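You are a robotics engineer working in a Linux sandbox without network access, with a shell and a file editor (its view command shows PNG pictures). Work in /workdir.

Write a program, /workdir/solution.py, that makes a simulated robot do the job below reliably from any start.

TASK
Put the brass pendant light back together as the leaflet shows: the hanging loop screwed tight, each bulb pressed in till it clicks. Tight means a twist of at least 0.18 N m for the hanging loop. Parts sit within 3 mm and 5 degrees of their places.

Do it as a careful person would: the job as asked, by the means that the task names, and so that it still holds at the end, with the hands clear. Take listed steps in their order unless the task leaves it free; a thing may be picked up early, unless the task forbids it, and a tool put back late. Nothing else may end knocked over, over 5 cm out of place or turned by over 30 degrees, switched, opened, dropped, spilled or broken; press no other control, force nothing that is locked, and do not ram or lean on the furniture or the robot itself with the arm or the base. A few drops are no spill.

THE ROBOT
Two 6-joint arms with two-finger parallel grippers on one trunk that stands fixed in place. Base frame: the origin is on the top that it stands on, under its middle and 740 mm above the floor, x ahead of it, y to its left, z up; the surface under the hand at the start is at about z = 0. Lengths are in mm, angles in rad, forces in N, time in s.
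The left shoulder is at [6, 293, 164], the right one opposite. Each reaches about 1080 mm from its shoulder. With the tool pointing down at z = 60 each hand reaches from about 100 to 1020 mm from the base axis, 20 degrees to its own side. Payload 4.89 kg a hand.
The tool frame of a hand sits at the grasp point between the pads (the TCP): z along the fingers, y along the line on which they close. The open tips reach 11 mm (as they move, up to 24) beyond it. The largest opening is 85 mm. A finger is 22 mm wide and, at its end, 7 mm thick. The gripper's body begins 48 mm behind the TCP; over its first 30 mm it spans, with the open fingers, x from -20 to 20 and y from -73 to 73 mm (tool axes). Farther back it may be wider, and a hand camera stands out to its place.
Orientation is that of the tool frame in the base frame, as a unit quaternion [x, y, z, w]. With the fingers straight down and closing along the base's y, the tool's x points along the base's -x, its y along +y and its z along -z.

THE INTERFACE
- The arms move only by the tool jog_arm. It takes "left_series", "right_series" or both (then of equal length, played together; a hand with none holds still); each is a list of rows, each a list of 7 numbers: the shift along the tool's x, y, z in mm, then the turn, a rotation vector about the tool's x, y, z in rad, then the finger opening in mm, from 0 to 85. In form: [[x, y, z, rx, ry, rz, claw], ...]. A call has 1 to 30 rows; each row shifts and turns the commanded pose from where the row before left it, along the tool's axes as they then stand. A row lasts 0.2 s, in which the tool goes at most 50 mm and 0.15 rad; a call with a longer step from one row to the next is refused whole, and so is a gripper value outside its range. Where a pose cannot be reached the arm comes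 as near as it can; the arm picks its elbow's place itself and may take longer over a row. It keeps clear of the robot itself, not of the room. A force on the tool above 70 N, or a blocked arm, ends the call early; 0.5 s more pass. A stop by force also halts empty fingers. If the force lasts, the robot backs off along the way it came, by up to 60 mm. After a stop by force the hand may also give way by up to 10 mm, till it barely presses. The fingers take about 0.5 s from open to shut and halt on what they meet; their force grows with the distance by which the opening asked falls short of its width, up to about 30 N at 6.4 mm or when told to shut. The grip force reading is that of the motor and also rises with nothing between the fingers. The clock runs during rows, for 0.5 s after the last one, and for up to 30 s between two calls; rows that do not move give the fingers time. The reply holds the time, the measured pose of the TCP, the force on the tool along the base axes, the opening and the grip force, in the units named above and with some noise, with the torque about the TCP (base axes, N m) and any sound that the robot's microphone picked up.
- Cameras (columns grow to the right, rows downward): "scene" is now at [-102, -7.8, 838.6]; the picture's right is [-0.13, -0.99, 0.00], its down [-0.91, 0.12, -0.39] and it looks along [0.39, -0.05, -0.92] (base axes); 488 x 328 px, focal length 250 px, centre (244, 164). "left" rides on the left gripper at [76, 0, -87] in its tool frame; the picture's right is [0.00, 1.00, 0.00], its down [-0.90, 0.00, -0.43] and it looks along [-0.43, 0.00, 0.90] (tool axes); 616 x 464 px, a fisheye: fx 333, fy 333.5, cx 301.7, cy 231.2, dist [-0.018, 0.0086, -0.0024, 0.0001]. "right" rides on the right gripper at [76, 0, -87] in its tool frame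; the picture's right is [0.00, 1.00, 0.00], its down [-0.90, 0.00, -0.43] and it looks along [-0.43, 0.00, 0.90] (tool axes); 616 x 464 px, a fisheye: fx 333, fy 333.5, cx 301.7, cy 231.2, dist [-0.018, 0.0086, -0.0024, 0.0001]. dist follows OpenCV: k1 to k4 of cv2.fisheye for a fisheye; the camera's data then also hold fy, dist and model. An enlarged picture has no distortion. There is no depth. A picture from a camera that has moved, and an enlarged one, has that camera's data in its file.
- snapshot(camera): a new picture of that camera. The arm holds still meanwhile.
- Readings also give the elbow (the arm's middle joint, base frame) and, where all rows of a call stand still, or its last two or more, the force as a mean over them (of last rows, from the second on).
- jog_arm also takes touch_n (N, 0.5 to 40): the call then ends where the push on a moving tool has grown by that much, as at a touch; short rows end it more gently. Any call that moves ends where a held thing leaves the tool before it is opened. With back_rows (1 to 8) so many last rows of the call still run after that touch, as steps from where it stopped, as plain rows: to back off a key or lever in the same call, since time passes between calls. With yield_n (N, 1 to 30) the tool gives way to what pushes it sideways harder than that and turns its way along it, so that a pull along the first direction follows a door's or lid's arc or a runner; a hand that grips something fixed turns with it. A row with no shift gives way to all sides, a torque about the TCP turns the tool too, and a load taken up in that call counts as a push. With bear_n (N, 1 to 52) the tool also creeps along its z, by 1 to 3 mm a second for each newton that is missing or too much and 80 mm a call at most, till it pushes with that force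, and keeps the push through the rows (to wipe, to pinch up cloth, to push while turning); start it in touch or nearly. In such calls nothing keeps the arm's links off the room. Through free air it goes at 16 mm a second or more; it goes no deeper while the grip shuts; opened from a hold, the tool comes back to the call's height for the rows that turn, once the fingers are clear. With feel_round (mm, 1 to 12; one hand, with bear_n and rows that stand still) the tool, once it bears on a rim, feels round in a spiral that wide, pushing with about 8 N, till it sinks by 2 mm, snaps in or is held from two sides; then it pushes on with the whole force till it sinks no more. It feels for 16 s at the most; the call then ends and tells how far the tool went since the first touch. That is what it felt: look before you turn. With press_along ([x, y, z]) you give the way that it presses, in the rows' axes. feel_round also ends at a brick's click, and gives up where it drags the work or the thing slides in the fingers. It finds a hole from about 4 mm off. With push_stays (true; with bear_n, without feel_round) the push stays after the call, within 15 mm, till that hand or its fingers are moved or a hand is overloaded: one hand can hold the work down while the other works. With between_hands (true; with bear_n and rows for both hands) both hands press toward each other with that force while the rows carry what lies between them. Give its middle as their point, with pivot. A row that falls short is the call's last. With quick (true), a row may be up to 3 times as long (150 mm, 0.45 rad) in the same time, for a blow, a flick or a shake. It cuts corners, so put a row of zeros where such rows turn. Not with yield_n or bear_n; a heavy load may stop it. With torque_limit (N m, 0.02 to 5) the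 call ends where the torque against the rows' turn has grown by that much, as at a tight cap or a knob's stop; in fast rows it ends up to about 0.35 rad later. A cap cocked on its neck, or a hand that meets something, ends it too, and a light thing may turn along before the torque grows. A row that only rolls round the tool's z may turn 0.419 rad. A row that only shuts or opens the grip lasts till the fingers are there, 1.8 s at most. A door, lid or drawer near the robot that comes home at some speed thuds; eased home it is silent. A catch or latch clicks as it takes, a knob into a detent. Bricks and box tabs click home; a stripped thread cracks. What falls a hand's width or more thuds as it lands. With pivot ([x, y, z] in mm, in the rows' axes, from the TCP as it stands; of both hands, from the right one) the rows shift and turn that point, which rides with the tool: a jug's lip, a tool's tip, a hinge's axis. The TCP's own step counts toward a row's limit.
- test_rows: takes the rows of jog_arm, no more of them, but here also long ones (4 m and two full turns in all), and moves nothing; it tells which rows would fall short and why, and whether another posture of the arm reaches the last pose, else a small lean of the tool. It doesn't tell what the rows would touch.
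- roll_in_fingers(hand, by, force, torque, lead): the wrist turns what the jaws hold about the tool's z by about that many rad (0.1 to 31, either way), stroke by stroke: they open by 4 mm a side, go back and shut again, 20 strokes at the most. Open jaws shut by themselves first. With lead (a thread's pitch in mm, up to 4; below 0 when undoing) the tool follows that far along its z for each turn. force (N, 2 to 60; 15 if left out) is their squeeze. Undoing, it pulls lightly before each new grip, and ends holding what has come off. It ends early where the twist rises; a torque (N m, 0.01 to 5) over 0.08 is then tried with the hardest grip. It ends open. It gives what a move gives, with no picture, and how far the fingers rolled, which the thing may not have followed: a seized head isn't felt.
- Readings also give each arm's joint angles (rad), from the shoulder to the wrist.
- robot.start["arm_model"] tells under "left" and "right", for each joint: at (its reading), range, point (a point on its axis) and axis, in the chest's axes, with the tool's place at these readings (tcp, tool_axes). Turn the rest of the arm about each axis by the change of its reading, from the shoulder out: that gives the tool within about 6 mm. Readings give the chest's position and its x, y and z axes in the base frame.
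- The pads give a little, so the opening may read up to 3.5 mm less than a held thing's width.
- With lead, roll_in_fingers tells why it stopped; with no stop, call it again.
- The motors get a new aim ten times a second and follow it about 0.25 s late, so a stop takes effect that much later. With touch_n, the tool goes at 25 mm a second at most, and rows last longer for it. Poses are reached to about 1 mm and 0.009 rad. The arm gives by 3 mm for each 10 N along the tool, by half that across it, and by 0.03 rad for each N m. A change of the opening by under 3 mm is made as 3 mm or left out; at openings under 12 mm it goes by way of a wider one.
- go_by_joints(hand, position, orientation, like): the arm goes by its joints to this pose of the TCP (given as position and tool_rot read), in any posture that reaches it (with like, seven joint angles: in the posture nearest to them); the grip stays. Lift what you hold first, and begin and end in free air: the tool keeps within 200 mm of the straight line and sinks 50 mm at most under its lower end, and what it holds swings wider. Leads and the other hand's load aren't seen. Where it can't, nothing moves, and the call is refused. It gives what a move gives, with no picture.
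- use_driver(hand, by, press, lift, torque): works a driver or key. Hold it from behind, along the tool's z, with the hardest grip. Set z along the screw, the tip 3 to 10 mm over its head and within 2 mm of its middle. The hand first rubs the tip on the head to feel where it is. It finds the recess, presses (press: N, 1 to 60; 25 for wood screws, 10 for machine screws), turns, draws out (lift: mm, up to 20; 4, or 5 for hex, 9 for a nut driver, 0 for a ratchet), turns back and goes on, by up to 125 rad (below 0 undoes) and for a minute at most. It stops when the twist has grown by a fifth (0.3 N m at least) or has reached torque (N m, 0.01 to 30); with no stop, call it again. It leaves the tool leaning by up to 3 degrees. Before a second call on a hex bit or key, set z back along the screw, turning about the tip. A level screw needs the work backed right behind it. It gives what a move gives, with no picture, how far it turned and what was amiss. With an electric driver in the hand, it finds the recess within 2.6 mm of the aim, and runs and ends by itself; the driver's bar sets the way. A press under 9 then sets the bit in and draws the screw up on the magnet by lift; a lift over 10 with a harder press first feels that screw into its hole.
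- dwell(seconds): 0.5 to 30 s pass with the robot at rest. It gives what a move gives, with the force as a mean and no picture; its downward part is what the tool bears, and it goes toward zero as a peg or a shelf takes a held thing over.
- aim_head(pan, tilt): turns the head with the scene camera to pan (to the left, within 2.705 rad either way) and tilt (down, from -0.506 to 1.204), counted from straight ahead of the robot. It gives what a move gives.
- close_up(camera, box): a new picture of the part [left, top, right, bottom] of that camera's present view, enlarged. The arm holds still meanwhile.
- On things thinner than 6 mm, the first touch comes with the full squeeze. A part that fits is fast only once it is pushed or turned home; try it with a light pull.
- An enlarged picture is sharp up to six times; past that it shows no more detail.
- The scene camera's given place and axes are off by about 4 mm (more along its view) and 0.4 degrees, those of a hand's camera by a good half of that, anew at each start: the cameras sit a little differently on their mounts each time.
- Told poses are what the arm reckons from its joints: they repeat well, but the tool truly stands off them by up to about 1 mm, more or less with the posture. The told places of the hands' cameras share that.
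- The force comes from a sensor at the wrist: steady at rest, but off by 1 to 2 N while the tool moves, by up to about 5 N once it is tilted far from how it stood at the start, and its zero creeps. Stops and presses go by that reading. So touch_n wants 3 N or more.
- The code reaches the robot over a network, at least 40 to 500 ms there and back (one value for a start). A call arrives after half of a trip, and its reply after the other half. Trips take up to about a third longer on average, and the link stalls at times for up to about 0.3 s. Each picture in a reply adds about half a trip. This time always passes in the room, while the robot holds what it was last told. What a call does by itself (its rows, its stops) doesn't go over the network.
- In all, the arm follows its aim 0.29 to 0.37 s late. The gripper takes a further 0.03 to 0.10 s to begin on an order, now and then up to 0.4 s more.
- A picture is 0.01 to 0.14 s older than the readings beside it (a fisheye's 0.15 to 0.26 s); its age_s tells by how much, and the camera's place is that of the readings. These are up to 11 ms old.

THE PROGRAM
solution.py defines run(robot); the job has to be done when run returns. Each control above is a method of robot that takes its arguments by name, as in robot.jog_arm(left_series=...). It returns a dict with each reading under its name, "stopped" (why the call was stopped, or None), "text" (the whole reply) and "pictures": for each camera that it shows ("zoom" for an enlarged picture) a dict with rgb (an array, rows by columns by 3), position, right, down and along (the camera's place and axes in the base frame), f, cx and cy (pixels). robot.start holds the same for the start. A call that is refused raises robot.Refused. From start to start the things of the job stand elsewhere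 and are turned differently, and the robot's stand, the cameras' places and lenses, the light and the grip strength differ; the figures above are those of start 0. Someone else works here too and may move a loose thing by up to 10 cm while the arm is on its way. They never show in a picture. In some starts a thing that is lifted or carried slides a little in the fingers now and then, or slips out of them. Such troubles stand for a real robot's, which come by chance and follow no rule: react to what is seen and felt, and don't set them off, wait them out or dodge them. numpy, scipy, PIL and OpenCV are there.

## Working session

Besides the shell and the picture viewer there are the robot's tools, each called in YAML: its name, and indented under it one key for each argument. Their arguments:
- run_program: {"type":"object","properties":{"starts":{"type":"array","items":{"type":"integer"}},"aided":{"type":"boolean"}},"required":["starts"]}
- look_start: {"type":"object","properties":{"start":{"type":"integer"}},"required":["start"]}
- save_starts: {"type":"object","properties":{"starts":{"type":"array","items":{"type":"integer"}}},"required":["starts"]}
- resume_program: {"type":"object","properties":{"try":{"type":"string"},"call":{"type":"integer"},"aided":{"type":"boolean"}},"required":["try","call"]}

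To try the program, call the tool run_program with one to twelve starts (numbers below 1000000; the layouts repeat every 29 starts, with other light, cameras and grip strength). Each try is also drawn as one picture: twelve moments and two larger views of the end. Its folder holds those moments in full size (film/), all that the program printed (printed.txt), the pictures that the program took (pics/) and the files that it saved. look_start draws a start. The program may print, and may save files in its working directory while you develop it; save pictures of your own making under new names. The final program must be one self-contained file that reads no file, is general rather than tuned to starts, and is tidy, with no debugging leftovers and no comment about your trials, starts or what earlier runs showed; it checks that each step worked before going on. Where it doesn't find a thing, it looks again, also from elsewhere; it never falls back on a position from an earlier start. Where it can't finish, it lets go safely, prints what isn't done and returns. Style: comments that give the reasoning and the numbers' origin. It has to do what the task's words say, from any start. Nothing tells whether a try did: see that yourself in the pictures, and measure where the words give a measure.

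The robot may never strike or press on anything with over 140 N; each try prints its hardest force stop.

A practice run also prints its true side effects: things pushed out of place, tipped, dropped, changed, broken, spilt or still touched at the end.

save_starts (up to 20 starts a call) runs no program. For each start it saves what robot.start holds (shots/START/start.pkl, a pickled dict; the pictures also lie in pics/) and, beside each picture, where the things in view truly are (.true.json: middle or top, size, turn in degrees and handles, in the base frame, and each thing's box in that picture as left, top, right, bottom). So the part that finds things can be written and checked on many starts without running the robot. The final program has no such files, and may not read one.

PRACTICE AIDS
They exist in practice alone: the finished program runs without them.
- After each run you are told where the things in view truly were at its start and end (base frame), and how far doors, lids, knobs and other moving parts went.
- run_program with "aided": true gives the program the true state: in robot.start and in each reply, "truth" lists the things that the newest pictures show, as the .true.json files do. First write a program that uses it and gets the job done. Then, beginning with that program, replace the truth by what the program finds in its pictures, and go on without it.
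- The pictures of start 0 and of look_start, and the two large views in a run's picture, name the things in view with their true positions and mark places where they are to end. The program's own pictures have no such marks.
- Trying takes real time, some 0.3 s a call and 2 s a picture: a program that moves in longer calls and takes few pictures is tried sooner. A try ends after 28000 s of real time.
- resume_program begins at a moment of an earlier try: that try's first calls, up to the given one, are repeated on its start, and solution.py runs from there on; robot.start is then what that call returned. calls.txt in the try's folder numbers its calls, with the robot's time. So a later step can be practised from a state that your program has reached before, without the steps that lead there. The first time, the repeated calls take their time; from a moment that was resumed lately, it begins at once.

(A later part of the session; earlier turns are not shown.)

```bash
cd /workdir; cat src/f_camera.py src/g_find.py src/g_fit.py
```

```text
# ----------------------------------------------------------------------------------------------
# Pictures
# ----------------------------------------------------------------------------------------------

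# A hand camera's nominal place and axes (right, down, along) in the tool's axes, and its lens.
MOUNT = vec(75.7, 0, -87)
MOUNT_AXES = np.array([[0, 1, 0], [-0.9028, 0, -0.43], [-0.43, 0, 0.9028]]).T


class Picture:
    """A picture with its camera: a pinhole, or a fisheye where `dist` is given."""

    def __init__(self, data):
        self.rgb = np.asarray(data["rgb"], np.float32)
        self.position = np.array(data["position"], float)
        self.axes = np.array([data["right"], data["down"], data["along"]], float).T
        self.focal, self.centre = vec(data["f"], data.get("fy", data["f"])), vec(data["cx"], data["cy"])
        self.dist = data.get("dist")
        self.size = vec(self.rgb.shape[1], self.rgb.shape[0])

    def placed(self, position, axes):
        """The same picture with its camera at another pose, as for another frame of reference."""
        moved = copy.copy(self)
        moved.position, moved.axes = position, axes
        return moved

    def bent(self, angle):
        return np.polyval([*self.dist[::-1], 1], angle ** 2)

    def project(self, points):
        local = (points - self.position) @ self.axes
        if self.dist is None:
            return local[..., :2] / np.maximum(local[..., 2:], 1e-6) * self.focal + self.centre
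        angle = np.arctan2(norm(local[..., :2]), local[..., 2])
        return unit(local[..., :2]) * (angle * self.bent(angle))[..., None] * self.focal + self.centre

    def rays(self, pixels):
        flat = (pixels - self.centre) / self.focal
        angle = np.arctan(norm(flat))
        if self.dist is not None:
            for _ in range(5):
                angle = norm(flat) / self.bent(angle)
        return np.concatenate([unit(flat) * np.sin(angle)[..., None], np.cos(angle)[..., None]], -1) @ self.axes.T

    def shows(self, pixels, border=2):
        return ((pixels >= border) & (pixels <= self.size - 1 - border)).all(-1)

    def box(self, points, margin):
        """A square for close_up round these points, kept inside the picture."""
        pixels = self.project(points)
        low, high = pixels.min(0), pixels.max(0)
        # An enlarged picture is sharp up to six times, so a smaller box would gain nothing.
        side = np.clip((high - low).max() + 2 * margin, self.size[0] / 6, self.size[1] - 2)
        corner = np.clip((low + high - side) / 2, 0, self.size - 1 - side)
        return [int(v) for v in (*corner, *(corner + side))]


def sample(image, pixels):
    """The image between its pixels; zero outside."""
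    flat = pixels.reshape(-1, 2).astype(np.float32)
    count = len(flat)
    flat = np.resize(flat, (-(-count // 1000), 1000, 2))
    values = cv2.remap(image, flat, None, cv2.INTER_LINEAR, borderMode=cv2.BORDER_CONSTANT)
    return values.reshape(-1, *image.shape[2:])[:count].reshape(*pixels.shape[:-1], *image.shape[2:])


def edge_field(image, blur):
    """For each pixel (a, b, c): an edge with the normal (x, y) scores a x² + b x y + c y², up to 1.

    The colour gradient is measured against the strongest one close by, so that a faint outline
    counts about as much as a glint, and against the picture's own grain.
    """
    smooth = cv2.GaussianBlur(image, (0, 0), blur)
    x, y = (cv2.Sobel(smooth, cv2.CV_32F, *order, scale=blur / 8) for order in ((1, 0), (0, 1)))
    field = np.dstack([(x * x).sum(2), 2 * (x * y).sum(2), (y * y).sum(2)])
    power = field[..., 0] + field[..., 2]
    width = 2 * int(1.5 * blur + 0.5) + 1
    peak = cv2.dilate(power, cv2.getStructuringElement(cv2.MORPH_ELLIPSE, (width, width)))
    return field / (peak + 8 * np.percentile(power[::4, ::4], 35) + 3)[..., None]


def fit_outline(picture, outline, posed, reach, levers):
    """Moves a model till its edges lie on the picture's. Returns its values and the share of edges found.

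    outline(camera): points on the edges that a camera at that place sees, and the edges' directions
    posed(values):   the model's origin and axes for some values, all zero at the first guess
    reach, levers:   for each value how far to search, and how many mm of edge one unit of it moves
    """
    values, reach, levers = np.zeros(len(reach)), np.array(reach, float), np.array(levers, float)
    per_mm = picture.focal[0] / norm(posed(values)[0] - picture.position)
    # The steps shrink from about a sixth of the reach to a fraction of a pixel.
    step = max((reach * levers).max() / (12 if len(reach) < 3 else 6), 0.5 / per_mm)
    counts, fields = np.ceil(reach * levers / step).astype(int), {}
    candidates = [values]
    while True:
        blur = round(max(1.3, 0.65 * step * per_mm), 1)
        if blur not in fields:
            fields[blur] = edge_field(picture.rgb, blur)
        moves = np.array(list(itertools.product(*(range(-n, n + 1) for n in counts)))) * step / levers
        found = []
        for values in candidates:
            origin, axes = posed(values)
            points, directions = outline((picture.position - origin) @ axes)

            def seen(change, shift=0.0):
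                origin, axes = posed(values + change)
                return picture.project(origin + (points + shift) @ axes.T)

            pixels = seen(0)
            x, y = unit(seen(0, 0.1 * directions) - pixels).T
            weights = np.stack([y * y, -x * y, x * x], 1).astype(np.float32)
            slopes = np.array([(seen(change) - seen(-change)) / (2 * change.sum()) for change in np.diag(1 / levers)])
            shown = max(picture.shows(pixels).sum(), len(pixels) / 2, 1)
            scores = (sample(fields[blur], pixels + np.tensordot(moves, slopes, 1)) * weights).sum((1, 2)) / shown
            # The best few separate peaks are followed up, as the first steps are coarse.
            for _ in range(3 if len(candidates) == 1 and step * per_mm > 2.5 else 1):
                best = scores.argmax()
                found.append((scores[best], values + moves[best]))
                scores[(abs(moves - moves[best]) * levers).max(1) < 2.1 * step] = -1
        found.sort(key=lambda pair: -pair[0])
        if step * per_mm < 0.3:
            return found[0][1], float(found[0][0])
        candidates = [values for _, values in found[:3 if step * per_mm > 2.5 else 1]]
        step, counts = step / 2, np.full(len(reach), 3 if len(reach) < 4 else 2)


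def outline_of(bodies, screens=(), spacing=1.5):
    """The outline function for fit_outline: the edges of `bodies` that neither they nor `screens` hide."""
    def outline(camera):
        points, directions = (np.vstack(found) for found in zip(*(body.edges(camera, spacing) for body in bodies)))
        sight = points[:, None] + unit(camera - points)[:, None] * np.r_[0:6:0.5, 6:70:1.0, 70:120:2.0][:, None]
        # A line of sight that only grazes a surface counts as free.
        hidden = np.any([(body.distance(sight) < -0.15).any(1) for body in (*bodies, *screens)], 0)
        return points[~hidden], directions[~hidden]
    return outline


def find_mount(picture, opening):
    """A hand camera's true place and axes in the tool's axes, from the light strips on the pads' sides.

    The strips lie 11 mm to the camera's side of the tool, 1.45 to 6.65 mm behind the pads' faces,
    and end 37 mm behind the fingertips.
    """
    tip, half = fingertip(opening), opening / 2
    points, outward = [], []
    for side in (-1, 1):
        for z in np.linspace(tip - 34, tip - 11, 24):
            points += [(11, side * (half + 1.45), z), (11, side * (half + 6.65), z)]
            outward += [(0, -side, 0), (0, side, 0)]
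        points += [(11, side * (half + y), tip - 37) for y in np.linspace(2.8, 5.4, 6)]
        outward += [(0, 0, -1)] * 6
    points, outward, grey = np.array(points), np.array(outward, float), picture.rgb.mean(2)

    def camera(error):
        return picture.placed(MOUNT + error[:3], turn(error[3:6]) @ MOUNT_AXES)

    pixels = camera(np.zeros(6)).project(points)
    along = unit(camera(np.zeros(6)).project(points + 0.1 * np.cross(outward, vec(1, 0, 0))) - pixels)
    normals = along[:, ::-1] * vec(1, -1)
    normals *= np.sign(((camera(np.zeros(6)).project(points + 0.1 * outward) - pixels) * normals).sum(1))[:, None]

    def contrast(error):
        pixels = camera(error).project(points)
        return np.minimum(sample(grey, pixels - 2 * normals) - sample(grey, pixels + 2 * normals), 60).mean()

    steps = np.arange(-6, 6.1, 0.75)
    error = max((np.r_[MOUNT_AXES @ shift, 0, 0, 0, 0] for shift in itertools.product(steps, steps, (-4, 0, 4))), key=contrast)
    for reach in (4, 2.5, 2):
        offsets = np.arange(-reach - 3, reach + 3.01, 0.25)
        pixels = camera(error).project(points)
        fall = -gaussian_filter1d(sample(grey, pixels[:, None] + offsets[:, None] * normals[:, None]), 4, axis=1, order=1)
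        fall[:, abs(offsets) > reach] = 0
        weight = np.maximum(fall - 0.5 * fall.max(1, keepdims=True), 0) * (abs(offsets - offsets[fall.argmax(1), None]) < 2)
        edges = pixels + normals * (weight @ offsets / np.maximum(weight.sum(1), 1e-9))[:, None]

        def misfit(error):
            # error[6] lets blur widen the strips. The mount is off by some 2.5 mm and 0.003 rad.
            off = ((camera(error).project(points) - edges) * normals).sum(1) + error[6]
            return np.r_[off / 0.4, error[:3] / 2.5, error[3:6] / 0.003, error[6] / 0.3]

        error = least_squares(misfit, error, loss="soft_l1").x
    if np.median(abs(misfit(error))) > 1.5:
        raise Trouble("the pads are not seen clearly")
    return camera(error).position, camera(error).axes


# ----------------------------------------------------------------------------------------------
# Finding things: their shapes are matched to their colours, in several pictures at once
# ----------------------------------------------------------------------------------------------

CELL = 4.0
TABLE_GRID = np.stack(np.meshgrid(np.arange(-220, 800, CELL), np.arange(-820, 820, CELL), [0.0], indexing="ij"), -1)[:, :, 0]


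def tint_of(picture):
    """The picture's colours against those of the table close by, and where the table shows."""
    red, green, blue = cv2.split(np.log(cv2.GaussianBlur(picture.rgb, (0, 0), 0.8) + 6))
    tint = np.dstack([green, red - green, blue - green])
    small = cv2.resize(tint, None, fx=1 / 8, fy=1 / 8, interpolation=cv2.INTER_AREA)
    # The table's green is the commonest colour among those that light and cameras can make of it.
    greens = small[(abs(small[..., 1:] - (-0.11, -0.17)) < 0.115).all(-1)]
    if len(greens) < 20:
        raise Trouble("the table is not in the picture")
    table = np.median(greens, 0)
    for blur, tolerance in ((12, 0.07), (5, 0.045)):
        weight = (norm((small - table)[..., 1:]) < tolerance).astype(np.float32)[..., None]
        table = (cv2.GaussianBlur(small * weight, (0, 0), blur) + 0.01 * table) \
            / (cv2.GaussianBlur(weight, (0, 0), blur)[..., None] + 0.01)
    return tint - cv2.resize(table.astype(np.float32), tint.shape[1::-1], interpolation=cv2.INTER_LINEAR)


class View:
    """A picture sorted by colour. `free` marks where it shows the table, or unknown things on it."""

    def __init__(self, picture, robot):
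        self.picture, self.tint = picture, tint_of(picture)
        self.free, self.matches = np.ones(self.tint.shape[:2], np.uint8), {}
        self.cover_balls(robot)

    def layers(self, colour):
        """For each pixel: whether it is free and has this colour, and whether it is free."""
        if colour not in self.matches:
            self.matches[colour] = colour.match(self.tint)
        return np.dstack([self.matches[colour] * self.free, self.free.astype(np.float32)])

    def scale(self, point):
        """Pixels for each mm at this point."""
        return self.picture.focal[0] / norm(point - self.picture.position)

    def paint(self, wires, grow=0.0):
        """The pixels of a body, grown by so many mm."""
        mask = np.zeros_like(self.free)
        wires = wires[((wires - self.picture.position) @ self.picture.axes[:, 2] > 10).all(1)]
        if len(wires):
            pixels = np.clip(self.picture.project(wires), -9999, 9999)
            thickness = max(1, round((WIRE_GAP + 2 * grow) * self.scale(wires.mean((0, 1)))))
            cv2.polylines(mask, list(np.round(16 * pixels).astype(np.int32)), True, 1, thickness, cv2.LINE_8, 4)
        return mask

    def cover(self, wires, grow=2.0):
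        self.free[self.paint(wires, grow) > 0] = 0

    def cover_balls(self, balls):
        balls = balls[(balls[:, :3] - self.picture.position) @ self.picture.axes[:, 2] > 10]
        # The fisheye draws a ball up to a fifth wider near its edge.
        for pixel, radius in zip(self.picture.project(balls[:, :3]), 1.2 * balls[:, 3] * self.scale(balls[:, :3]) + 3):
            cv2.circle(self.free, np.clip(pixel, -9999, 9999).astype(int).tolist(), int(radius), 0, -1)

    def cover_floor(self, table):
        rows, columns = np.indices(np.array(self.free.shape) // 4) * 4 + 1.5
        rays = self.picture.rays(np.dstack([columns, rows]))
        places = self.picture.position[:2] - self.picture.position[2] * rays[..., :2] / np.minimum(rays[..., 2:], -1e-3)
        inside = ((places > table[0]) & (places < table[1])).all(-1).astype(np.uint8)
        self.free *= cv2.resize(inside, self.free.shape[::-1], interpolation=cv2.INTER_NEAREST)


def colour_map(views, colour, height, blur):
    """Over the table's grid: how much of what the views show at this height has the colour."""
    places = TABLE_GRID + height * UP
    total = sum(sample(view.layers(colour), view.picture.project(places)) for view in views)
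    total = cv2.GaussianBlur(total, (0, 0), blur / CELL)
    return total[..., 0] / (total[..., 1] + 0.3)


def patches_of(views, colour, height, blur, count):
    """The places on the table where most of a colour shows at this height, the strongest first."""
    share = colour_map(views, colour, height, blur)
    peaks = (share >= cv2.dilate(share, np.ones((5, 5), np.uint8))) & (share > 0.12)
    return TABLE_GRID[peaks][np.argsort(-share[peaks])[:count]]


def shape_scores(layers, wires, shifts):
    """For each shift of a body: the share of its pixels that have the colour, less that of a band round it.

    layers: pairs of a view and its layers for that colour. Also returns how much of the body is in
    sight, 1 being about 600 pixels; with too little the score is drawn toward 0.
    """
    middle, sums = wires.mean((0, 1)), np.zeros((2, len(shifts), 2))
    for view, layer in layers:
        centre, scale = view.picture.project(middle), view.scale(middle)
        if not view.picture.shows(centre, -25 * scale):
            continue
        body = view.paint(wires)
        inner, outer = (cv2.dilate(body, np.ones((2 * reach + 1,) * 2, np.uint8)) for reach in (1, int(2.5 + 3 * scale)))
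        moves = view.picture.project(middle + shifts) - centre
        for total, mask in zip(sums, (body, outer - inner)):
            if mask.any():
                pixels = cv2.findNonZero(mask)[:, 0]
                some = pixels[np.linspace(0, len(pixels) - 1, 150).astype(int)]
                total += sample(layer, some + moves[:, None]).mean(1) * np.sqrt(len(pixels)) / 25
    inside, outside = sums[..., 0] / (sums[..., 1] + 0.2)
    return inside - outside, sums[0, :, 1]


def square(reach, step):
    steps = np.arange(-reach, reach + step / 2, step)
    return np.array([(x, y, 0) for x in steps for y in steps])


def best_pose(views, colour, wires_at, place, yaws, reach):
    """Searches round `place` and over the yaws for a body's best match. Returns (score, place, yaw)."""
    layers = [(view, view.layers(colour)) for view in views]
    step, yaw_step = reach / 4, yaws[1] - yaws[0] if len(yaws) > 1 else 0
    while True:
        shifts = square(4 * step, step)
        scores = np.array([shape_scores(layers, wires_at(place, yaw), shifts)[0] for yaw in yaws])
        which, where = np.unravel_index(scores.argmax(), scores.shape)
        place, yaw = place + shifts[where], yaws[which]
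        if step < 1 or scores.max() < 0.15:
            return scores.max(), place, yaw
        step, yaw_step = step / 2.6, yaw_step / 2.6
        yaws = yaw + yaw_step * np.arange(-2, 3) if yaw_step else yaws


def find_table(views):
    """The table's lowest and highest x and y."""
    green = colour_map(views, GREEN, 0, 3) > 0.4
    rows, columns = (np.flatnonzero(green.sum(axis) > 40)[[0, -1]] for axis in (1, 0))
    return TABLE_GRID[rows, columns, :2]


def find_lamp(views):
    """The lamp, or None. Its arms repeat every third of a turn and its plate every quarter."""
    found = []
    for place in patches_of(views, BRASS_OR_WOOD, 30, 28, 2):
        _, place, yaw = best_pose(views, BRASS_OR_WOOD, lambda at, yaw: Lamp(at, yaw).wires(), place, np.arange(-6, 6) * np.pi / 18, 20)
        found += [best_pose(views, BRASS_OR_WOOD, lambda at, yaw: Lamp(at, yaw).wires(), place, [yaw + third * 2 * np.pi / 3], 3)
                  for third in range(3)]
    score, place, yaw = max(found, key=lambda pose: pose[0], default=(0, None, None))
    return Lamp(place, yaw) if score > 0.45 else None


def find_rack(views):
    """The wooden rack that the bulbs came from, or None."""
    score, place, yaw = max((best_pose(views, WOOD, lambda at, yaw: Box(at, yaw, RACK_HALF, RACK_TOP).wires(), place,
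                                       np.arange(-9, 9) * np.pi / 18, 40) for place in patches_of(views, WOOD, RACK_TOP, 22, 5)),
                            key=lambda pose: pose[0], default=(0, None, None))
    return Box(place, yaw, RACK_HALF, RACK_TOP) if score > 0.45 else None


def find_leaflet(views):
    """The leaflet, or None: a sheet that is white just inside its lower and side edges, and not outside."""
    slope, layers = unit(vec(LEAFLET_DEPTH, 0, LEAFLET_TOP)), [view.layers(WHITE) for view in views]

    def marks(inset):
        low = [max(inset, 0) * slope + vec(min(inset, 0), y, 0) for y in np.linspace(-190, 190, 16)]
        return low + [up * slope + vec(0, side * (LEAFLET_HALF - inset), 0) for side in (-1, 1) for up in range(20, 170, 20)]

    def score(edges, yaw, inset):
        points = edges[:, None, None] + np.array([marks(inset), marks(-inset)]) @ turn(yaw * UP).T
        total = sum(sample(layer, view.picture.project(points)).sum(2) for view, layer in zip(views, layers))
        return (total[..., 0] / (total[..., 1] + 10)) @ vec(1, -1)

    edges, yaws, inset = TABLE_GRID[90::6, ::6].reshape(-1, 3), np.arange(-3, 4) * 0.12, 20
    for _ in range(4):
        scores = np.array([score(edges, yaw, inset) for yaw in yaws])
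        which, where = np.unravel_index(scores.argmax(), scores.shape)
        edge, yaw = edges[where], yaws[which]
        edges, yaws, inset = edge + square(1.5 * inset, inset / 3), yaw + (yaws - yaws[3]) / 2.5, max(inset / 2, 4)
    return Leaflet(edge, yaw) if scores.max() > 0.3 else None


def match_part(views, kind, place, rise, yaws, reach):
    """The best match of a part that rests in this way near `place`: (score, part)."""
    if abs(rise) > 1 and kind is not LOOP:
        yaws = [0.0]
    score, place, yaw = best_pose(views, kind.colour, lambda at, yaw: kind.resting(at, rise, yaw).wires(), place, yaws, reach)
    return score, kind.resting(place, rise, yaw)


def score_of(views, part):
    """A part's score where it is thought to be, and how much of it would be in sight there."""
    scores, sight = shape_scores([(view, view.layers(part.kind.colour)) for view in views], part.wires(), square(3, 1.5))
    return scores.max(), sight.min()


def find_parts(views, known, counts, any_rest):
    """Brings the list of loose parts up to date from these views; their pixels get covered.

    known:    the parts as last seen. They are kept unless their place is in sight and empty.
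    counts:   how many of each kind lie on the table
    any_rest: whether things may have fallen and rest in other ways than the usual one
    """
    seen, unseen = [], []

    def accept(part):
        seen.append(part)
        for view in views:
            view.cover(part.wires())

    # Tall things go first, as they hide others.
    for part in sorted(known, key=lambda part: -part.middle[2]):
        score, sight = score_of(views, part)
        if score > 0.42:
            accept(part)
        elif sight < 0.6 or score > 0.25:
            unseen.append(part)
            for view in views:
                view.cover(part.wires())
    for kinds in ((COLUMN,), (DISH,), (SHADE,), (SLEEVE,), (BULB,), (COLLAR, LOOP)):
        def wanted(kind):
            return counts[kind] - sum(part.kind is kind for part in seen)

        candidates = [match_part(views, kind, place, rise, np.arange(16) * np.pi / 8, 6 + 0.6 * kind.radius)
                      for kind in kinds if wanted(kind)
                      for rise in (kind.rests if any_rest else kind.rests[:1])
                      for place in patches_of(views, kind.colour, kind.resting(UP, rise).middle[2], kind.radius / 2, wanted(kind) + 3)]
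        for score, part in sorted(candidates, key=lambda pair: -pair[0]):
            if wanted(part.kind) and score > 0.42 and score_of(views, part)[0] > 0.42:
                accept(part)
                part.score = score
                # With one too many, it is the nearest of those out of sight that has been moved here.
                alike = [other for other in unseen if other.kind is part.kind]
                if len(alike) > wanted(part.kind):
                    unseen.remove(min(alike, key=lambda other: norm(other.middle - part.middle)))
    return seen + unseen
# ----------------------------------------------------------------------------------------------
# Close measurements in enlarged pictures
# ----------------------------------------------------------------------------------------------

class Fingers:
    """The fingers as a screen in front of a part; `origin` and `axes` are the part's, in the tool's axes."""

    def __init__(self, opening, origin, axes):
        self.half, self.tip, self.origin, self.axes = opening / 2, fingertip(opening), origin, axes

    def distance(self, points):
        x, y, z = np.moveaxis(self.origin + points @ self.axes.T, -1, 0)
        return np.max([abs(x) - 11.7, abs(abs(y) - self.half - 7) - 7.5, z - self.tip - 0.7], 0)


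def fit_held(picture, held, opening, reach=1.0):
    """Measures a part between the pads, in a picture that is placed in the tool's axes.

    The pads leave it free to slide along x and z and to swing about y. Returns it and the share of edges found.
    """
    kind, pivot = held.kind, held.origin + held.kind.grip * held.axis
    level = unit(np.cross(vec(0, 1, 0), held.axis))
    frame = np.stack([level, np.cross(held.axis, level), held.axis], 1)

    def posed(values):
        axes = turn(vec(0, values[2], 0)) @ frame
        return pivot + vec(values[0], 0, values[1]) - kind.grip * axes[:, 2], axes

    outline = outline_of(kind.bodies, [Fingers(opening, held.origin, frame)])
    lever = max(kind.radius, kind.height / 3)
    values, share = fit_outline(picture, outline, posed, reach * vec(4, 4, 0.15), (1, 1, lever))
    origin, axes = posed(values)
    return Part(kind, origin, axes[:, 2]), share
```

```bash
cd /workdir; cat src/h_plan.py dev/lib.py dev/xc.py dev/p1.py dev/p3.py
```

```text
# ----------------------------------------------------------------------------------------------
# Plans: how to take a part, and how to bring it onto its peg or to a better place on the table
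# ----------------------------------------------------------------------------------------------

PAD_HALF = 11.0
TRAVEL_HEIGHT = 118.0   # above the tallest loose part, wherever someone may have put it
TIGHT_GAP, GOOD_GAP = 1.5, 9.0
YAWS = np.arange(24) * np.pi / 12
PARKED = {hand: (vec(400, 500 * side, 410), tool_axes(0, -0.35)) for hand, side in SIDE.items()}


def lean_of(held):
    """The lean of the tool at which a part, given in the tool's axes, stands upright."""
    return np.arctan2(-held.axis[0], -held.axis[2])


def upright_pose(held, foot, yaw):
    """The tool's pose that holds a part upright with the middle of its lower end at `foot`."""
    axes = tool_axes(yaw, lean_of(held))
    axes = turn(np.cross(axes @ held.axis, UP)) @ axes
    return foot - axes @ held.origin, axes


def carried(held, position, axes):
    """A part given in the tool's axes, with the tool at this pose."""
    return Part(held.kind, position + axes @ held.origin, axes @ held.axis)


def awkward(joints):
    """A small cost, in mm of gap, for a wrist that is wound up or bent far."""
    return 0.3 * joints[..., 5] ** 2 + 1.5 * (joints[..., 4] - np.pi / 2) ** 2


class Way:
    """A way between a pose and free air: a first leg (often none), then straight up.

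    gap: the least room that the arm has on it; corners: the shifts from the pose
    """

    def __init__(self, room, position, axes, opening, load=None, rise=None, legs=None):
        self.gap = -99.0
        rise = rise or max(TRAVEL_HEIGHT + 20 - position[2], 70)
        if legs is None:
            legs = [0 * UP, -45 * axes[:, 2]] + [reach * out + 3 * UP for reach in (25, 55) for out in CIRCLE[::2]]
        for leg in legs:
            corners = [leg, leg * (1, 1, 0) + rise * UP]
            shifts = np.vstack([np.linspace(0 * UP, leg, int(norm(leg) / 7) + 1)[:-1],
                                leg + np.outer(np.linspace(0, 1, 11) ** 1.4, corners[1] - leg)])
            joints = solve_joints(room.hand, position + shifts, axes)
            if not abs(np.diff(joints, axis=0)).max() < 0.4:
                continue
            gaps = room.clearance(joints, opening)
            if load is not None:
                # The part may touch its neighbour where it lies; then it shall come no nearer.
                points = position + shifts[:, None] + load[:, :3] @ axes.T
                own = (room.to_things(points.reshape(-1, 3)).reshape(points.shape[:2]) - load[:, 3]).min(1)
                gaps = np.minimum(gaps, own + max(5 - own[0], 0))
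            if gaps.min() > self.gap + 1.5 or self.gap < TIGHT_GAP <= gaps.min():
                self.gap, self.corners, self.joints = gaps.min(), corners, joints[-1]
            if self.gap > min(gaps[0] - 1, 4):
                break


class Grasp:
    """The tool's pose to take a part by a point; `held` is the part in the tool's axes.

    width: how wide the part is there; inset: how far the fingertips are to reach past the point
    """

    def __init__(self, part, point, width, inset, axes):
        self.part, self.width, self.axes = part, width, axes
        # The point lies `aside` from the pad's lower long edge and `inset` from its end;
        # nearer to that corner where the corner would else come within 1 mm of the table.
        sine, cosine = abs(axes[2, 0]), -axes[2, 2]
        room, aside = point[2] - 1 - abs(axes[2, 1]) * (width / 2 + 11), PAD_HALF
        if aside * sine + inset * cosine > room:
            aside = np.clip(room / max(2 * sine, 1e-6), 5, PAD_HALF)
            inset = max((room - aside * sine) / cosine, 2.5)
        self.position = point - axes @ vec(np.sign(axes[2, 0]) * (aside - PAD_HALF), 0, fingertip(width) - inset)
        self.held = Part(part.kind, (part.origin - self.position) @ axes, part.axis @ axes)

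    def find_ways(self, room, room_with_part):
        """Finds the opening and the ways in and out. Returns the least gap on them."""
        self.hand, self.gap = room.hand, -99.0
        joints = solve_joints(room.hand, self.position, self.axes)
        # The fingers open 7 mm wide of the part on either side, or 3 mm where there is little room.
        wide, narrow = (room.clearance(joints, self.width + extra)[0] for extra in (14, 6))
        self.opening = self.width + (14 if wide > min(narrow - 1, 5) else 6)
        self.way_in = Way(room_with_part, self.position, self.axes, self.opening)
        if self.way_in.gap >= TIGHT_GAP:
            self.way_out = Way(room, self.position, self.axes, self.width, self.held.balls())
            self.gap = min(self.way_in.gap, self.way_out.gap)
        return self.gap


TILTS = np.radians(np.arange(-60, 61, 15))


def round_grasps(part, grip, width, tilt):
    """Lists of grasps across the part's axis; all in one list hold it alike."""
    point, inset = part.origin + grip * part.axis, part.kind.inset
    if part.standing:
        return [[Grasp(part, point, width, inset, tool_axes(yaw, tilt)) for yaw in YAWS]]
    return [[Grasp(part, point, width, inset, turn(roll * part.axis) @ tool_axes(yaw, tilt)) for roll in (0, -0.15, 0.15, -0.3, 0.3)]
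            for yaw in np.arctan2(part.axis[1], part.axis[0]) + vec(0, np.pi)]


def fitting_grasps(part):
    """Pairs of a cost and of grasps with which a part can go straight onto its peg."""
    kind, families = part.kind, []
    ends = [part] + ([Part(kind, part.origin + kind.height * part.axis, -part.axis)] if kind.either_way_up else [])
    for end, (rank, grip), tilt in itertools.product(ends, enumerate(kind.grips), TILTS):
        for grasps in round_grasps(end, grip, kind.width_at(grip), tilt):
            lean = abs(lean_of(grasps[0].held))
            if lean < 1.95:
                # For a lying part half way is best: the hand then leans as much at the lamp as at the table.
                families.append((2 * rank + (4 * lean if part.standing else 2 * abs(lean - np.pi / 4)), grasps))
    return families


def shifting_grasps(part):
    """Pairs of a cost and of grasps that are good enough to move a part on the table, also out of a corner."""
    kind, families = part.kind, []
    for tilt in TILTS:
        cost = 3 * abs(tilt)
        for grip in kind.grips:
            families += [(cost, grasps) for grasps in round_grasps(part, grip, kind.width_at(grip), tilt)]
        if not part.standing:
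            for grip, width in kind.end_grips:
                families += [(cost + 3, grasps) for grasps in round_grasps(part, grip, width, tilt)]
            if kind.height < 60:
                across = np.arctan2(part.axis[1], part.axis[0]) + np.pi / 2
                families += [(cost + 4, [Grasp(part, part.middle, kind.height, 7, tool_axes(yaw, tilt))])
                             for yaw in (across, across + np.pi)]
        elif kind is DISH and part.axis[2] > 0 and abs(tilt) < 0.3:
            # By its wall, with one finger in the cup, where a flat pad bridges 2.4 mm of the curve.
            families += [(cost + 4, [Grasp(part, part.origin + 11 * UP + side * 27 * axes[:, 1], 5.5, 4, axes)
                                     for axes in (tool_axes(yaw, tilt) for yaw in YAWS)]) for side in (-1, 1)]
    return families


class Placing:
    """The tool's yaw at a peg, with the way along which the open hand leaves again."""

    def __init__(self, peg, yaw, gap, way_off):
        self.peg, self.yaw, self.gap, self.way_off = peg, yaw, gap, way_off


def entry_height(kind):
    """The height at which a part's lower end begins to pass over what is on its peg."""
    return BULB.seat + BULB.height if kind is SHADE else ROD_TOP if kind.count == 1 else SOCKET_TOP


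class Scene:
    """What is known of the table, and the plans that follow from it."""

    def __init__(self, table, lamp, blocks):
        self.table, self.lamp, self.blocks = table, lamp, blocks  # blocks: the leaflet and the rack
        self.loose, self.fitted = [], {}  # parts on the table; (kind, peg) -> part on the lamp

    def changed(self, gone=(), added=(), fitted=()):
        """A copy without some loose parts, with others, and with more parts on the lamp."""
        scene = copy.copy(self)
        scene.loose = [part for part in self.loose if part not in gone] + list(added)
        scene.fitted = {**self.fitted, **{key: self.seated(*key) for key in fitted}}
        return scene

    def seated(self, kind, peg):
        return Part(kind, self.lamp.peg(peg) + kind.seat * UP)

    def open_pegs(self, kind):
        return [peg for peg in ([None] if kind.count == 1 else range(3)) if (kind, peg) not in self.fitted]

    def in_the_way(self, kind, peg):
        """The loose parts that stand too close to where a part is to come down."""
        points = self.seated(kind, peg).wires()[::3].reshape(-1, 3)
        return [part for part in self.loose if part.distance(points).min() < 5]

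    def room(self, hand, other_joints=None):
        """The obstacles for one hand; the other one is parked unless its joint angles are given."""
        if other_joints is None:
            other_joints = solve_joints(OTHER[hand], *PARKED[OTHER[hand]])[0]
        return Obstacles(hand, other_joints, [self.lamp, *self.blocks, *self.loose, *self.fitted.values()], self.lamp.centre[1])

    def best_grasp(self, hand, part, grasps):
        """The freest of these grasps, or None."""
        room, whole = self.changed(gone=[part]).room(hand), self.room(hand)
        joints = solve_joints(hand, [g.position for g in grasps], np.array([g.axes for g in grasps]))
        gaps = room.clearance(joints, grasps[0].width + 6)
        costs = awkward(joints) + [12 * abs(g.axes[2, 1]) for g in grasps]
        best = None
        for i in np.argsort(np.nan_to_num(costs) - np.minimum(gaps, GOOD_GAP + 6))[:5]:
            grasp = copy.copy(grasps[i])
            if gaps[i] >= TIGHT_GAP and grasp.find_ways(room, whole) >= TIGHT_GAP:
                # The way in counts the part itself, which is 4 to 7 mm from the fingers.
                grasp.merit = min(gaps[i], GOOD_GAP) + min(grasp.gap, 5) - costs[i] - 2 * bool(norm(grasp.way_out.corners[0]))
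                if best is None or grasp.merit > best.merit:
                    best = grasp
                if grasp.gap > 4:
                    break
        return best

    def placings(self, hand, held, width, pegs):
        """The ways to bring a held part down onto one of the pegs, the freest first."""
        kind, room, found = held.kind, self.room(hand), []
        travel = entry_height(kind) + 15 - kind.seat
        for peg in pegs:
            seated = self.seated(kind, peg)
            if self.in_the_way(kind, peg):
                continue
            poses = [upright_pose(held, seated.origin, yaw) for yaw in YAWS]
            joints = solve_joints(hand, *map(np.array, zip(*poses)))
            gaps = room.clearance(joints, width + 8)
            merits = np.minimum(gaps, GOOD_GAP) - np.nan_to_num(awkward(joints))
            after = self.changed(fitted=[(kind, peg)]).room(hand)
            for i in [i for i in np.argsort(-merits) if gaps[i] >= TIGHT_GAP][:3]:
                position, axes = poses[i]
                down = Way(room, position, axes, width, rise=travel, legs=[0 * UP])
                off = Way(after, position, axes, width + 12, rise=70, legs=[-45 * axes[:, 2], 0 * UP])
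                if min(down.gap, off.gap) >= TIGHT_GAP:
                    found.append((merits[i], Placing(peg, YAWS[i], gaps[i], off)))
        return [placing for _, placing in sorted(found, key=lambda pair: -pair[0])]

    def hands_for(self, part):
        return sorted(SIDE, key=lambda hand: -SIDE[hand] * (part.middle[1] + 0.3 * self.lamp.centre[1]))

    def direct_plan(self, part, pegs, refused=lambda grasp: False):
        """The best (merit, grasp, placing) that brings a part straight onto one of the pegs, or None."""
        best, families, rest = None, fitting_grasps(part), self.changed(gone=[part])
        options = [(cost + 2 * rank, hand, grasps) for rank, hand in enumerate(self.hands_for(part)) for cost, grasps in families]
        for cost, hand, grasps in sorted(options, key=lambda option: option[0]):
            if best and best[0] > 2 * GOOD_GAP + 2 - cost:
                break
            grasp = self.best_grasp(hand, part, grasps)
            if grasp and not refused(grasp):
                for placing in rest.placings(hand, grasp.held, grasp.width, pegs)[:1]:
                    merit = grasp.merit + min(placing.gap, GOOD_GAP) - cost
                    if best is None or merit > best[0]:
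                        best = merit, grasp, placing
        return best

    def free_spots(self, near):
        """Places on the table with room all round, those close to `near` first."""
        places = TABLE_GRID[::10, ::10].reshape(-1, 3)
        places = places[(places[:, 0] > 150) & ((places[:, :2] > self.table[0] + 90) & (places[:, :2] < self.table[1] - 90)).all(1)]
        room = self.room("left")
        space = np.min([room.to_things(places + height * UP) for height in (10, 70)]
                       + [norm(places - self.lamp.centre) - ARM_REACH - 40]
                       + [norm((places - SHOULDER[hand])[:, :2]) - 170 for hand in SIDE], 0)
        order = np.argsort(norm(places - near * (1, 1, 0)) - 4 * np.minimum(space, 100))
        chosen = []
        for place in places[order][space[order] > 50]:
            if all(norm(place - other) > 70 for other in chosen):
                chosen.append(place)
        return chosen[:6]

    def layings(self, hand, held, width, axes, near):
        """Yields (pose, way, part) for putting down a part that was taken with the tool at `axes`.

        It is stood up if the grasp allows that, else laid down, else left as it was.
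        """
        kind, room, rise_now = held.kind, self.room(hand), np.arcsin(np.clip((axes @ held.axis)[2], -1, 1))
        for rise in kind.rests:
            tilted = [axes] if abs(rise - rise_now) < 0.1 else \
                [tool_axes(0, lean_of(held) + side * (UPRIGHT - rise)) for side in ((1,) if rise == UPRIGHT else (1, -1))]
            for place in self.free_spots(near):
                for turned in (t for t in tilted if t[2, 2] < -0.4):
                    every = np.array([turn(yaw * UP) @ turned for yaw in YAWS[::2]])
                    parts = [kind.resting(place, rise, np.arctan2(*(a @ held.axis)[1::-1])) for a in every]
                    positions = np.array([part.origin - a @ held.origin for part, a in zip(parts, every)])
                    joints = solve_joints(hand, positions, every)
                    for i in np.argsort(awkward(joints)):
                        way = Way(room, positions[i], every[i], width + 14, legs=[0 * UP])
                        if way.gap > GOOD_GAP:
                            yield (positions[i], every[i]), way, parts[i]

    def shift_plan(self, part, good, refused=lambda grasp: False):
        """A (grasp, part as put down) after which `good(scene, that part)` holds, or None."""
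        rest, grasps = self.changed(gone=[part]), []
        for hand, (_, family) in itertools.product(SIDE, shifting_grasps(part)):
            grasp = self.best_grasp(hand, part, family)
            if grasp and not refused(grasp):
                grasps.append(grasp)
        for grasp in sorted(grasps, key=lambda g: -g.merit - 3 * g.axes[2, 2] ** 2)[:8]:
            for _, _, laid in itertools.islice(rest.layings(grasp.hand, grasp.held, grasp.width, grasp.axes, part.middle), 0, 24):
                if good(rest.changed(added=[laid]), laid):
                    return grasp, laid
        return None


import glob, os, sys
os.environ["OMP_NUM_THREADS"]=os.environ["OPENBLAS_NUM_THREADS"]="1"
for _f in sorted(glob.glob('/workdir/src/[a-x]_*.py')): exec(compile(open(_f).read(),_f,'exec'),globals())
np.set_printoptions(precision=2, suppress=True, linewidth=170)
import pickle, json, time
from mont import mont
def loadpic(path):
    p=json.load(open(path+'.json')); p['rgb']=cv2.imread(path+'.png')[:,:,::-1].copy(); return Picture(p)
def rundir(n): return glob.glob(f'/workdir/runs/{n:03d}_*')[0]
def runpic(n,k): return loadpic(glob.glob(f'{rundir(n)}/pics/{k:03d}_*.png')[0][:-4])
def startof(s): return pickle.load(open(f'/workdir/shots/{s}/start.pkl','rb'))
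def mounted(pic,mount):
    "told camera pose -> calibrated"
    R=pic.axes@MOUNT_AXES.T; tcp=pic.position-R@MOUNT
    return pic.placed(tcp+R@mount[0],R@mount[1]),tcp,R
def draw(pic,outline,origin,axes,im=None,col=(0,0,255),gain=1.):
    if im is None: im=np.clip(pic.rgb[:,:,::-1]*gain,0,255).astype(np.uint8).copy()
    P,_=outline((pic.position-origin)@axes)
    for u,v in pic.project(origin+P@axes.T): cv2.circle(im,(int(u*16),int(v*16)),14,col,-1,cv2.LINE_AA,4)
    return im
def label(im,t):
    cv2.putText(im,t,(4,im.shape[0]-8),0,.7,(0,255,255),2); return im
def runpics(n,M):
    "calibrated pictures of an experiment run: {call: (picture, readings)}"
    log=pickle.load(open(rundir(n)+'/log.pkl','rb')); fs=[f for f in sorted(glob.glob(rundir(n)+'/pics/*.png')) if '/000_' not in f][-len(log):]; out={}
    for f,(h,r) in zip(fs,log):
        p=loadpic(f[:-4]); R=p.axes@MOUNT_AXES.T
        out[int(os.path.basename(f)[:3])]=(p.placed(np.array(r[h+'_position'])+R@M[h][0],R@M[h][1]),r)
    return out
def mounts(s):
    st=startof(s); return {h:find_mount(Picture(st['pictures'][h]),st[h+'_width']) for h in SIDE}
def rect(pic,O,U,V,ur,vr,sc=3,grid=10,gain=1.,lab=2):
    us=np.arange(ur[0],ur[1],1/sc); vs=np.arange(vr[1],vr[0],-1/sc); uu,vv=np.meshgrid(us,vs)
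    m=pic.project(np.array(O,float)+uu[...,None]*np.array(U,float)+vv[...,None]*np.array(V,float)).astype(np.float32)
    im=np.clip(cv2.remap(pic.rgb[:,:,::-1].copy(),m[...,0],m[...,1],cv2.INTER_CUBIC)*gain,0,255).astype(np.uint8); o=im.copy()
    for u in range(int(np.ceil(ur[0]/grid))*grid,int(ur[1]),grid):
        x=int(round((u-ur[0])*sc)); cv2.line(o,(x,0),(x,o.shape[0]),(0,255,255) if u%(grid*lab)==0 else (0,140,140))
    for v in range(int(np.ceil(vr[0]/grid))*grid,int(vr[1]),grid):
        y=int(round((vr[1]-v)*sc)); cv2.line(o,(0,y),(o.shape[1],y),(0,255,255) if v%(grid*lab)==0 else (0,140,140))
    o=cv2.addWeighted(o,.3,im,.7,0)
    for u in range(int(np.ceil(ur[0]/grid/lab))*grid*lab,int(ur[1]),grid*lab): cv2.putText(o,str(u),(int((u-ur[0])*sc)-8,12),0,.4,(0,255,0))
    for v in range(int(np.ceil(vr[0]/grid/lab))*grid*lab,int(vr[1]),grid*lab): cv2.putText(o,str(v),(0,int((vr[1]-v)*sc)+4),0,.4,(0,255,0))
    return o
def frame_of(held):
    level = unit(np.cross(vec(0, 1, 0), held.axis)); return np.stack([level, np.cross(held.axis, level), held.axis], 1)
def drawheld(p,f,w,gain=1.3):
    F=frame_of(f); return draw(p,outline_of(f.kind.bodies,[Fingers(w,f.origin,F)]),f.origin,F,gain=gain)
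KIND={k.name:k for k in LEAFLET_ORDER}
LAY=json.load(open('/workdir/layouts.json'))
def truth_parts(s):
    out=[]
    for t in (LAY[str(s%29)] if np.isscalar(s) else s):
        k=KIND.get(t['name'])
        if k is None: continue
        c=vec(*t['centre'])
        if k is BULB: ax=heading(np.radians(t['yaw']+180)); c[2]=9.55
        elif k is LOOP: ax=heading(np.radians(t['yaw']-90))*np.cos(.3)-UP*np.sin(.3); c[2]=9.3
        else: ax=UP; c[2]=k.height/2
        out.append(Part(k,c-ax*k.height/2,ax))
    return out
def truth_leaflet(s):
    t=[t for t in LAY[str(s%29)] if t['name']=='leaflet'][0]; yaw=np.radians(t['yaw']+90)
    return vec(*t['centre'][:2],0)-heading(yaw)*LEAFLET_DEPTH/2,yaw
def surveys():
    for d in sorted(glob.glob('/workdir/runs/01[78]_*'),key=lambda d:int(d.split('start')[1])):
        s=int(d.split('start')[1]); st,log=pickle.load(open(d+'/survey.pkl','rb'))
        M={h:find_mount(Picture(st['pictures'][h]),85) for h in SIDE}; out=[]
        for h,r,data,_ in log:
            p=Picture(data); R=p.axes@MOUNT_AXES.T
            out.append((h,r,p.placed(np.array(r[h+'_position'])+R@M[h][0],R@M[h][1])))
        yield s,out
LAMPS=json.load(open('/workdir/lamps.json'))
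def truth_scene(s):
    c=vec(*LAMPS[str(s%29)]); sc=Scene(np.array([c+(-386,-604),c+(404,606)]),Lamp(c,0.),[Leaflet(*truth_leaflet(s)),Box(vec(*(c+{27:(-54,-175),28:(-140,-222)}.get(s%29,(-70,-255))),0),0.,RACK_HALF,RACK_TOP)]); sc.loose=truth_parts(s); return sc
def short(k): return k.name.split()[-1]
np.set_printoptions(precision=2, suppress=True, linewidth=170)
import pickle
T11=dict(dish=[(304,42),(167,53),(182,233)],sleeve=[(288,149),(454,-273),(338,248)],shade=[(336,-256),(529,-290),(468,-426)],column=[(404,74)],collar=[(420,144)])
def lying(kind,c,head,rise=0.):
    ax=heading(np.radians(head))*np.cos(rise)+UP*np.sin(rise)
    return Part(kind,vec(*c)-ax*kind.height/2,ax)
def cam_pose(c,target,flipped=True):
    al=unit(target-c); dn=unit(UP-al*al[2])*(1 if flipped else -1)
    R=Rotation.from_matrix(np.stack([np.cross(dn,al),dn,al],1)@MOUNT_AXES.T).as_matrix()
    return c-R@MOUNT,R
class X:
    def __init__(s,robot,mounts=None):
        s.robot=robot; s.r=dict(robot.start); s.arms={h:Arm(robot,h,s.r) for h in SIDE}
        s.M={'left':(MOUNT+vec(-2.19,-.71,3.14),MOUNT_AXES@turn(vec(0,2.45,1)/1000)),'right':(MOUNT+vec(-.87,1.49,-2.54),MOUNT_AXES@turn(vec(.13,.75,-1.18)/1000))}
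        s.lamp=Lamp((299.3,-131.1),0.); s.leaflet=(vec(503,170,0),0.)
        K=dict(dish=DISH,sleeve=SLEEVE,shade=SHADE,column=COLUMN,collar=COLLAR)
        s.p={f'{n}{i}':Part(K[n],(*c,0)) for n in K for i,c in enumerate(T11[n])}
        for i,(c,y) in enumerate((((449,-335,9.5),51),((221,-184,9.5),49),((351,-365,9.5),-5))): s.p[f'bulb{i}']=lying(BULB,c,y+180)
        s.p['loop']=lying(LOOP,(150,-179,9.3),-168,-.3)
        s.load={h:None for h in SIDE}
        for a in s.arms.values():
            if a.read('grasp_force')>10: a.opening=0.
    def obs(s,h): return Obstacles(h,s.arms[OTHER[h]].joints,s.lamp,s.leaflet,s.p.values())
    def say(s,h,t=''):
        a=s.arms[h]; print(f"t={s.r['time_s']} {h} {t} pos {a.read('position')} err {a.measured[0]-a.position} {turn_between(a.axes,a.measured[1])*1000} F {a.read('contact_force')} M {a.read('moment')} w {a.read('width')} g {a.read('grasp_force')} stop {str(s.r.get("stopped"))[:17]}",
            [l[:150] for l in s.r['text'].split('\n') if not re.match(r'(left|right)[_ ](?!hand)|time_s|chest|head |stopped in',l)])
    def go(s,h,p,R,w=None,still=0):
        a=s.arms[h]; p=np.array(p,float); q=solve_joints(h,p,R)[0]; w=a.opening if w is None else w
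        path=None if np.isnan(q).any() else find_path(s.obs(h),a.joints,q,max(w,float(a.read('width'))),s.load[h])
        if path is None: print('NO PATH',h,p,q,s.obs(h).clearance([a.joints,q],w,s.load[h])); raise Trouble('no path')
        a.glide(a.along(path,(p,R))+[(p,R)]*still,w); s.say(h,f'go({len(path)})')
    def line(s,h,p,R=None,w=None,step=45,still=0,t='line',**kw):
        a=s.arms[h]; poses=a.line(np.array(p,float),R,step); st=a.play(poses+poses[-1:]*still,w,**kw); s.say(h,t); return st
    def hold(s,h,w,n=3,**kw):
        a=s.arms[h]; a.play(a.stay(n),w,**kw); s.say(h,'hold')
    def pic(s,h,P=None,size=30):
        a=s.arms[h]; p,R=a.measured
        if P is None: d=s.robot.snapshot(camera=h)['pictures'][h]
        else:
            c=Picture(dict(rgb=np.zeros((464,616,3)),position=p+R@s.M[h][0],right=R@MOUNT_AXES[:,0],down=R@MOUNT_AXES[:,1],along=R@MOUNT_AXES[:,2],f=333,cx=301.7,cy=231.2,dist=[-0.018,0.0086,-0.0024,0.0001]))
            d=s.robot.close_up(camera=h,box=c.box(np.array(P,float)+size*np.vstack([np.eye(3),-np.eye(3)]),2))['pictures']['zoom']
        d=Picture(d); R=d.axes@MOUNT_AXES.T
        s.log=getattr(s,'log',[]); s.log.append((h,dict(s.r,pictures=None))); pickle.dump(s.log,open('log.pkl','wb'))
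        return d.placed(p+R@s.M[h][0],R@s.M[h][1])
    def aim(s,h,local,target):
        a=s.arms[h]
        for i in range(3):
            p,R=a.measured; e=target-(p+R@local); print('   aim err',e)
            if norm(e[:2])<.2: break
            a.play(a.line(a.position+e)*3)
    def vline(s,h,p,R,w,load=None,up=80):
        q=solve_joints(h,p+np.outer(np.linspace(0,up,9),UP),R); return s.obs(h).clearance(q,w,load).min()
    def fitted(s):
        s.p['column0']=Part(COLUMN,s.lamp.centre+62*UP); s.p['collar0']=Part(COLLAR,s.lamp.centre+132*UP)
        s.p['dish0']=Part(DISH,s.lamp.peg(0)+66*UP); s.p['sleeve0']=Part(SLEEVE,s.lamp.peg(0)+71*UP)
    def park(s,h): s.go(h,(450,500*SIDE[h],400),tool_axes(0))
    def pick(s,h,name,deg,look=True,gap=14,spin=None):
        part=s.p[name]; k=part.kind
        p,R,held=grasp_pose(part,(0 if deg>0 else np.pi) if spin is None else spin,np.radians(deg))
        s.go(h,p+110*UP,R,85,still=2)
        if look: s.pic(h,part.middle,k.height*.7)
        del s.p[name]
        s.line(h,p+25*UP,w=k.width+gap,still=1); s.line(h,p,step=5,touch_n=6); s.hold(h,0)
        s.load[h]=held.balls(); s.line(h,p+70*UP,still=1)
        return s.inhand(h,held)
    def inhand(s,h,held):
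        p,R=s.arms[h].measured; pic=s.pic(h,p+R@held.middle,max(held.kind.height*.62,held.kind.radius*1.3))
        f,sh=fit_held(pic.placed(*s.M[h]),held,float(s.arms[h].read('width')))
        print('   held',held.origin,round(lean_of(held),3),'->',f.origin,round(lean_of(f),3),round(sh,2)); return held,f
    def lay(s,h,name,held,new,deg):
        p,R,_=grasp_pose(new,0 if deg>0 else np.pi,np.radians(deg))
        s.go(h,p+70*UP,R); s.line(h,p+5*UP); s.line(h,p-2*UP,step=3,touch_n=4); s.hold(h,held.kind.width+14); s.load[h]=None; s.line(h,p+80*UP); s.p[name]=new
    def side(s,o,T,bearings,dists=(240,300,360),ups=(30,70,120)):
        a=s.arms[o]; ob=s.obs(o)
        for b,u,d,fl in itertools.product(bearings,ups,dists,(True,False)):
            p,R=cam_pose(T+d*heading(np.radians(b))+u*UP,T,fl); q=solve_joints(o,p,R)[0]
            if ob.clearance(q,85)[0]<25: continue
            path=find_path(ob,a.joints,q,85)
            if path is None: continue
            poses=a.along(path,(p,R))
            if not a.can_reach(poses): print('robot refuses',b,u,d,fl); continue
            a.glide(poses+poses[-1:]*2,85); s.say(o,f'side {b,u,d,fl}'); return True
        print('no side view')
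from lib import *
def picks(sc,p): 
    g=[g for h in SIDE for _,f in grasp_families(p) for g in [sc.best_grasp(h,p,f)] if g]
    return f"{len(g)}/{max([x.gap for x in g],default=0):.0f}"
for s in map(int,sys.argv[1:]):
    sc=sc0=truth_scene(s); t=time.time(); o=[]
    for kind in LEAFLET_ORDER:
        for n in range(kind.count):
            c=[(sc.direct_plan(p,sc.open_pegs(kind)),p) for p in sc.loose if p.kind is kind]
            ok=[x for x in c if x[0]]
            if ok:
                (m,g,pl),p=max(ok,key=lambda x:x[0][0]); peg=pl.peg
                if m<15 or g.gap<3.5 or kind is LOOP: o.append(f"{short(kind)}:{g.hand[0]}{np.degrees(lean_of(g.held)):.0f}m{m:.0f}g{g.gap:.0f}")
            else:
                p=c[0][1]; peg=sc.open_pegs(kind)[0]
                o.append(f"**{short(kind)}{p.middle[:2].round()} now {picks(sc,p)} first {picks(sc0,p)}**")
            sc=sc.changed(gone=[p],fitted=[(kind,peg)])
    print(s,*o,flush=True)
from lib import *
C=[(10,233,-27),(11,221,-184),(13,181,-53),(13,113,-9),(15,292,-110),(15,173,-392),(16,223,31),(19,206,-265),(20,245,-98),(21,234,130),(25,256,-179),(26,183,-208),(27,262,-276),(7,233,73),(4,164,-264),(4,209,-85)]
for i in map(int,sys.argv[1:]):
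    s,x,y=C[i]; sc=truth_scene(s); p=min(sc.loose,key=lambda p:norm(p.middle[:2]-(x,y))); o=[]; t=time.time()
    for h in SIDE:
        for c,f in shifting_grasps(p):
            g=sc.best_grasp(h,p,f)
            if g: o.append((g.merit-c,f"{h[0]} w{g.width:.0f} t{np.degrees(np.arccos(-g.axes[2,2])):.0f} in{g.way_in.gap:.1f} out{g.way_out.gap:.1f} m{g.merit-c:.0f}"))
    print(s,short(p.kind),len(o),[b for a,b in sorted(o)[::-1][:3]],round(time.time()-t))
```

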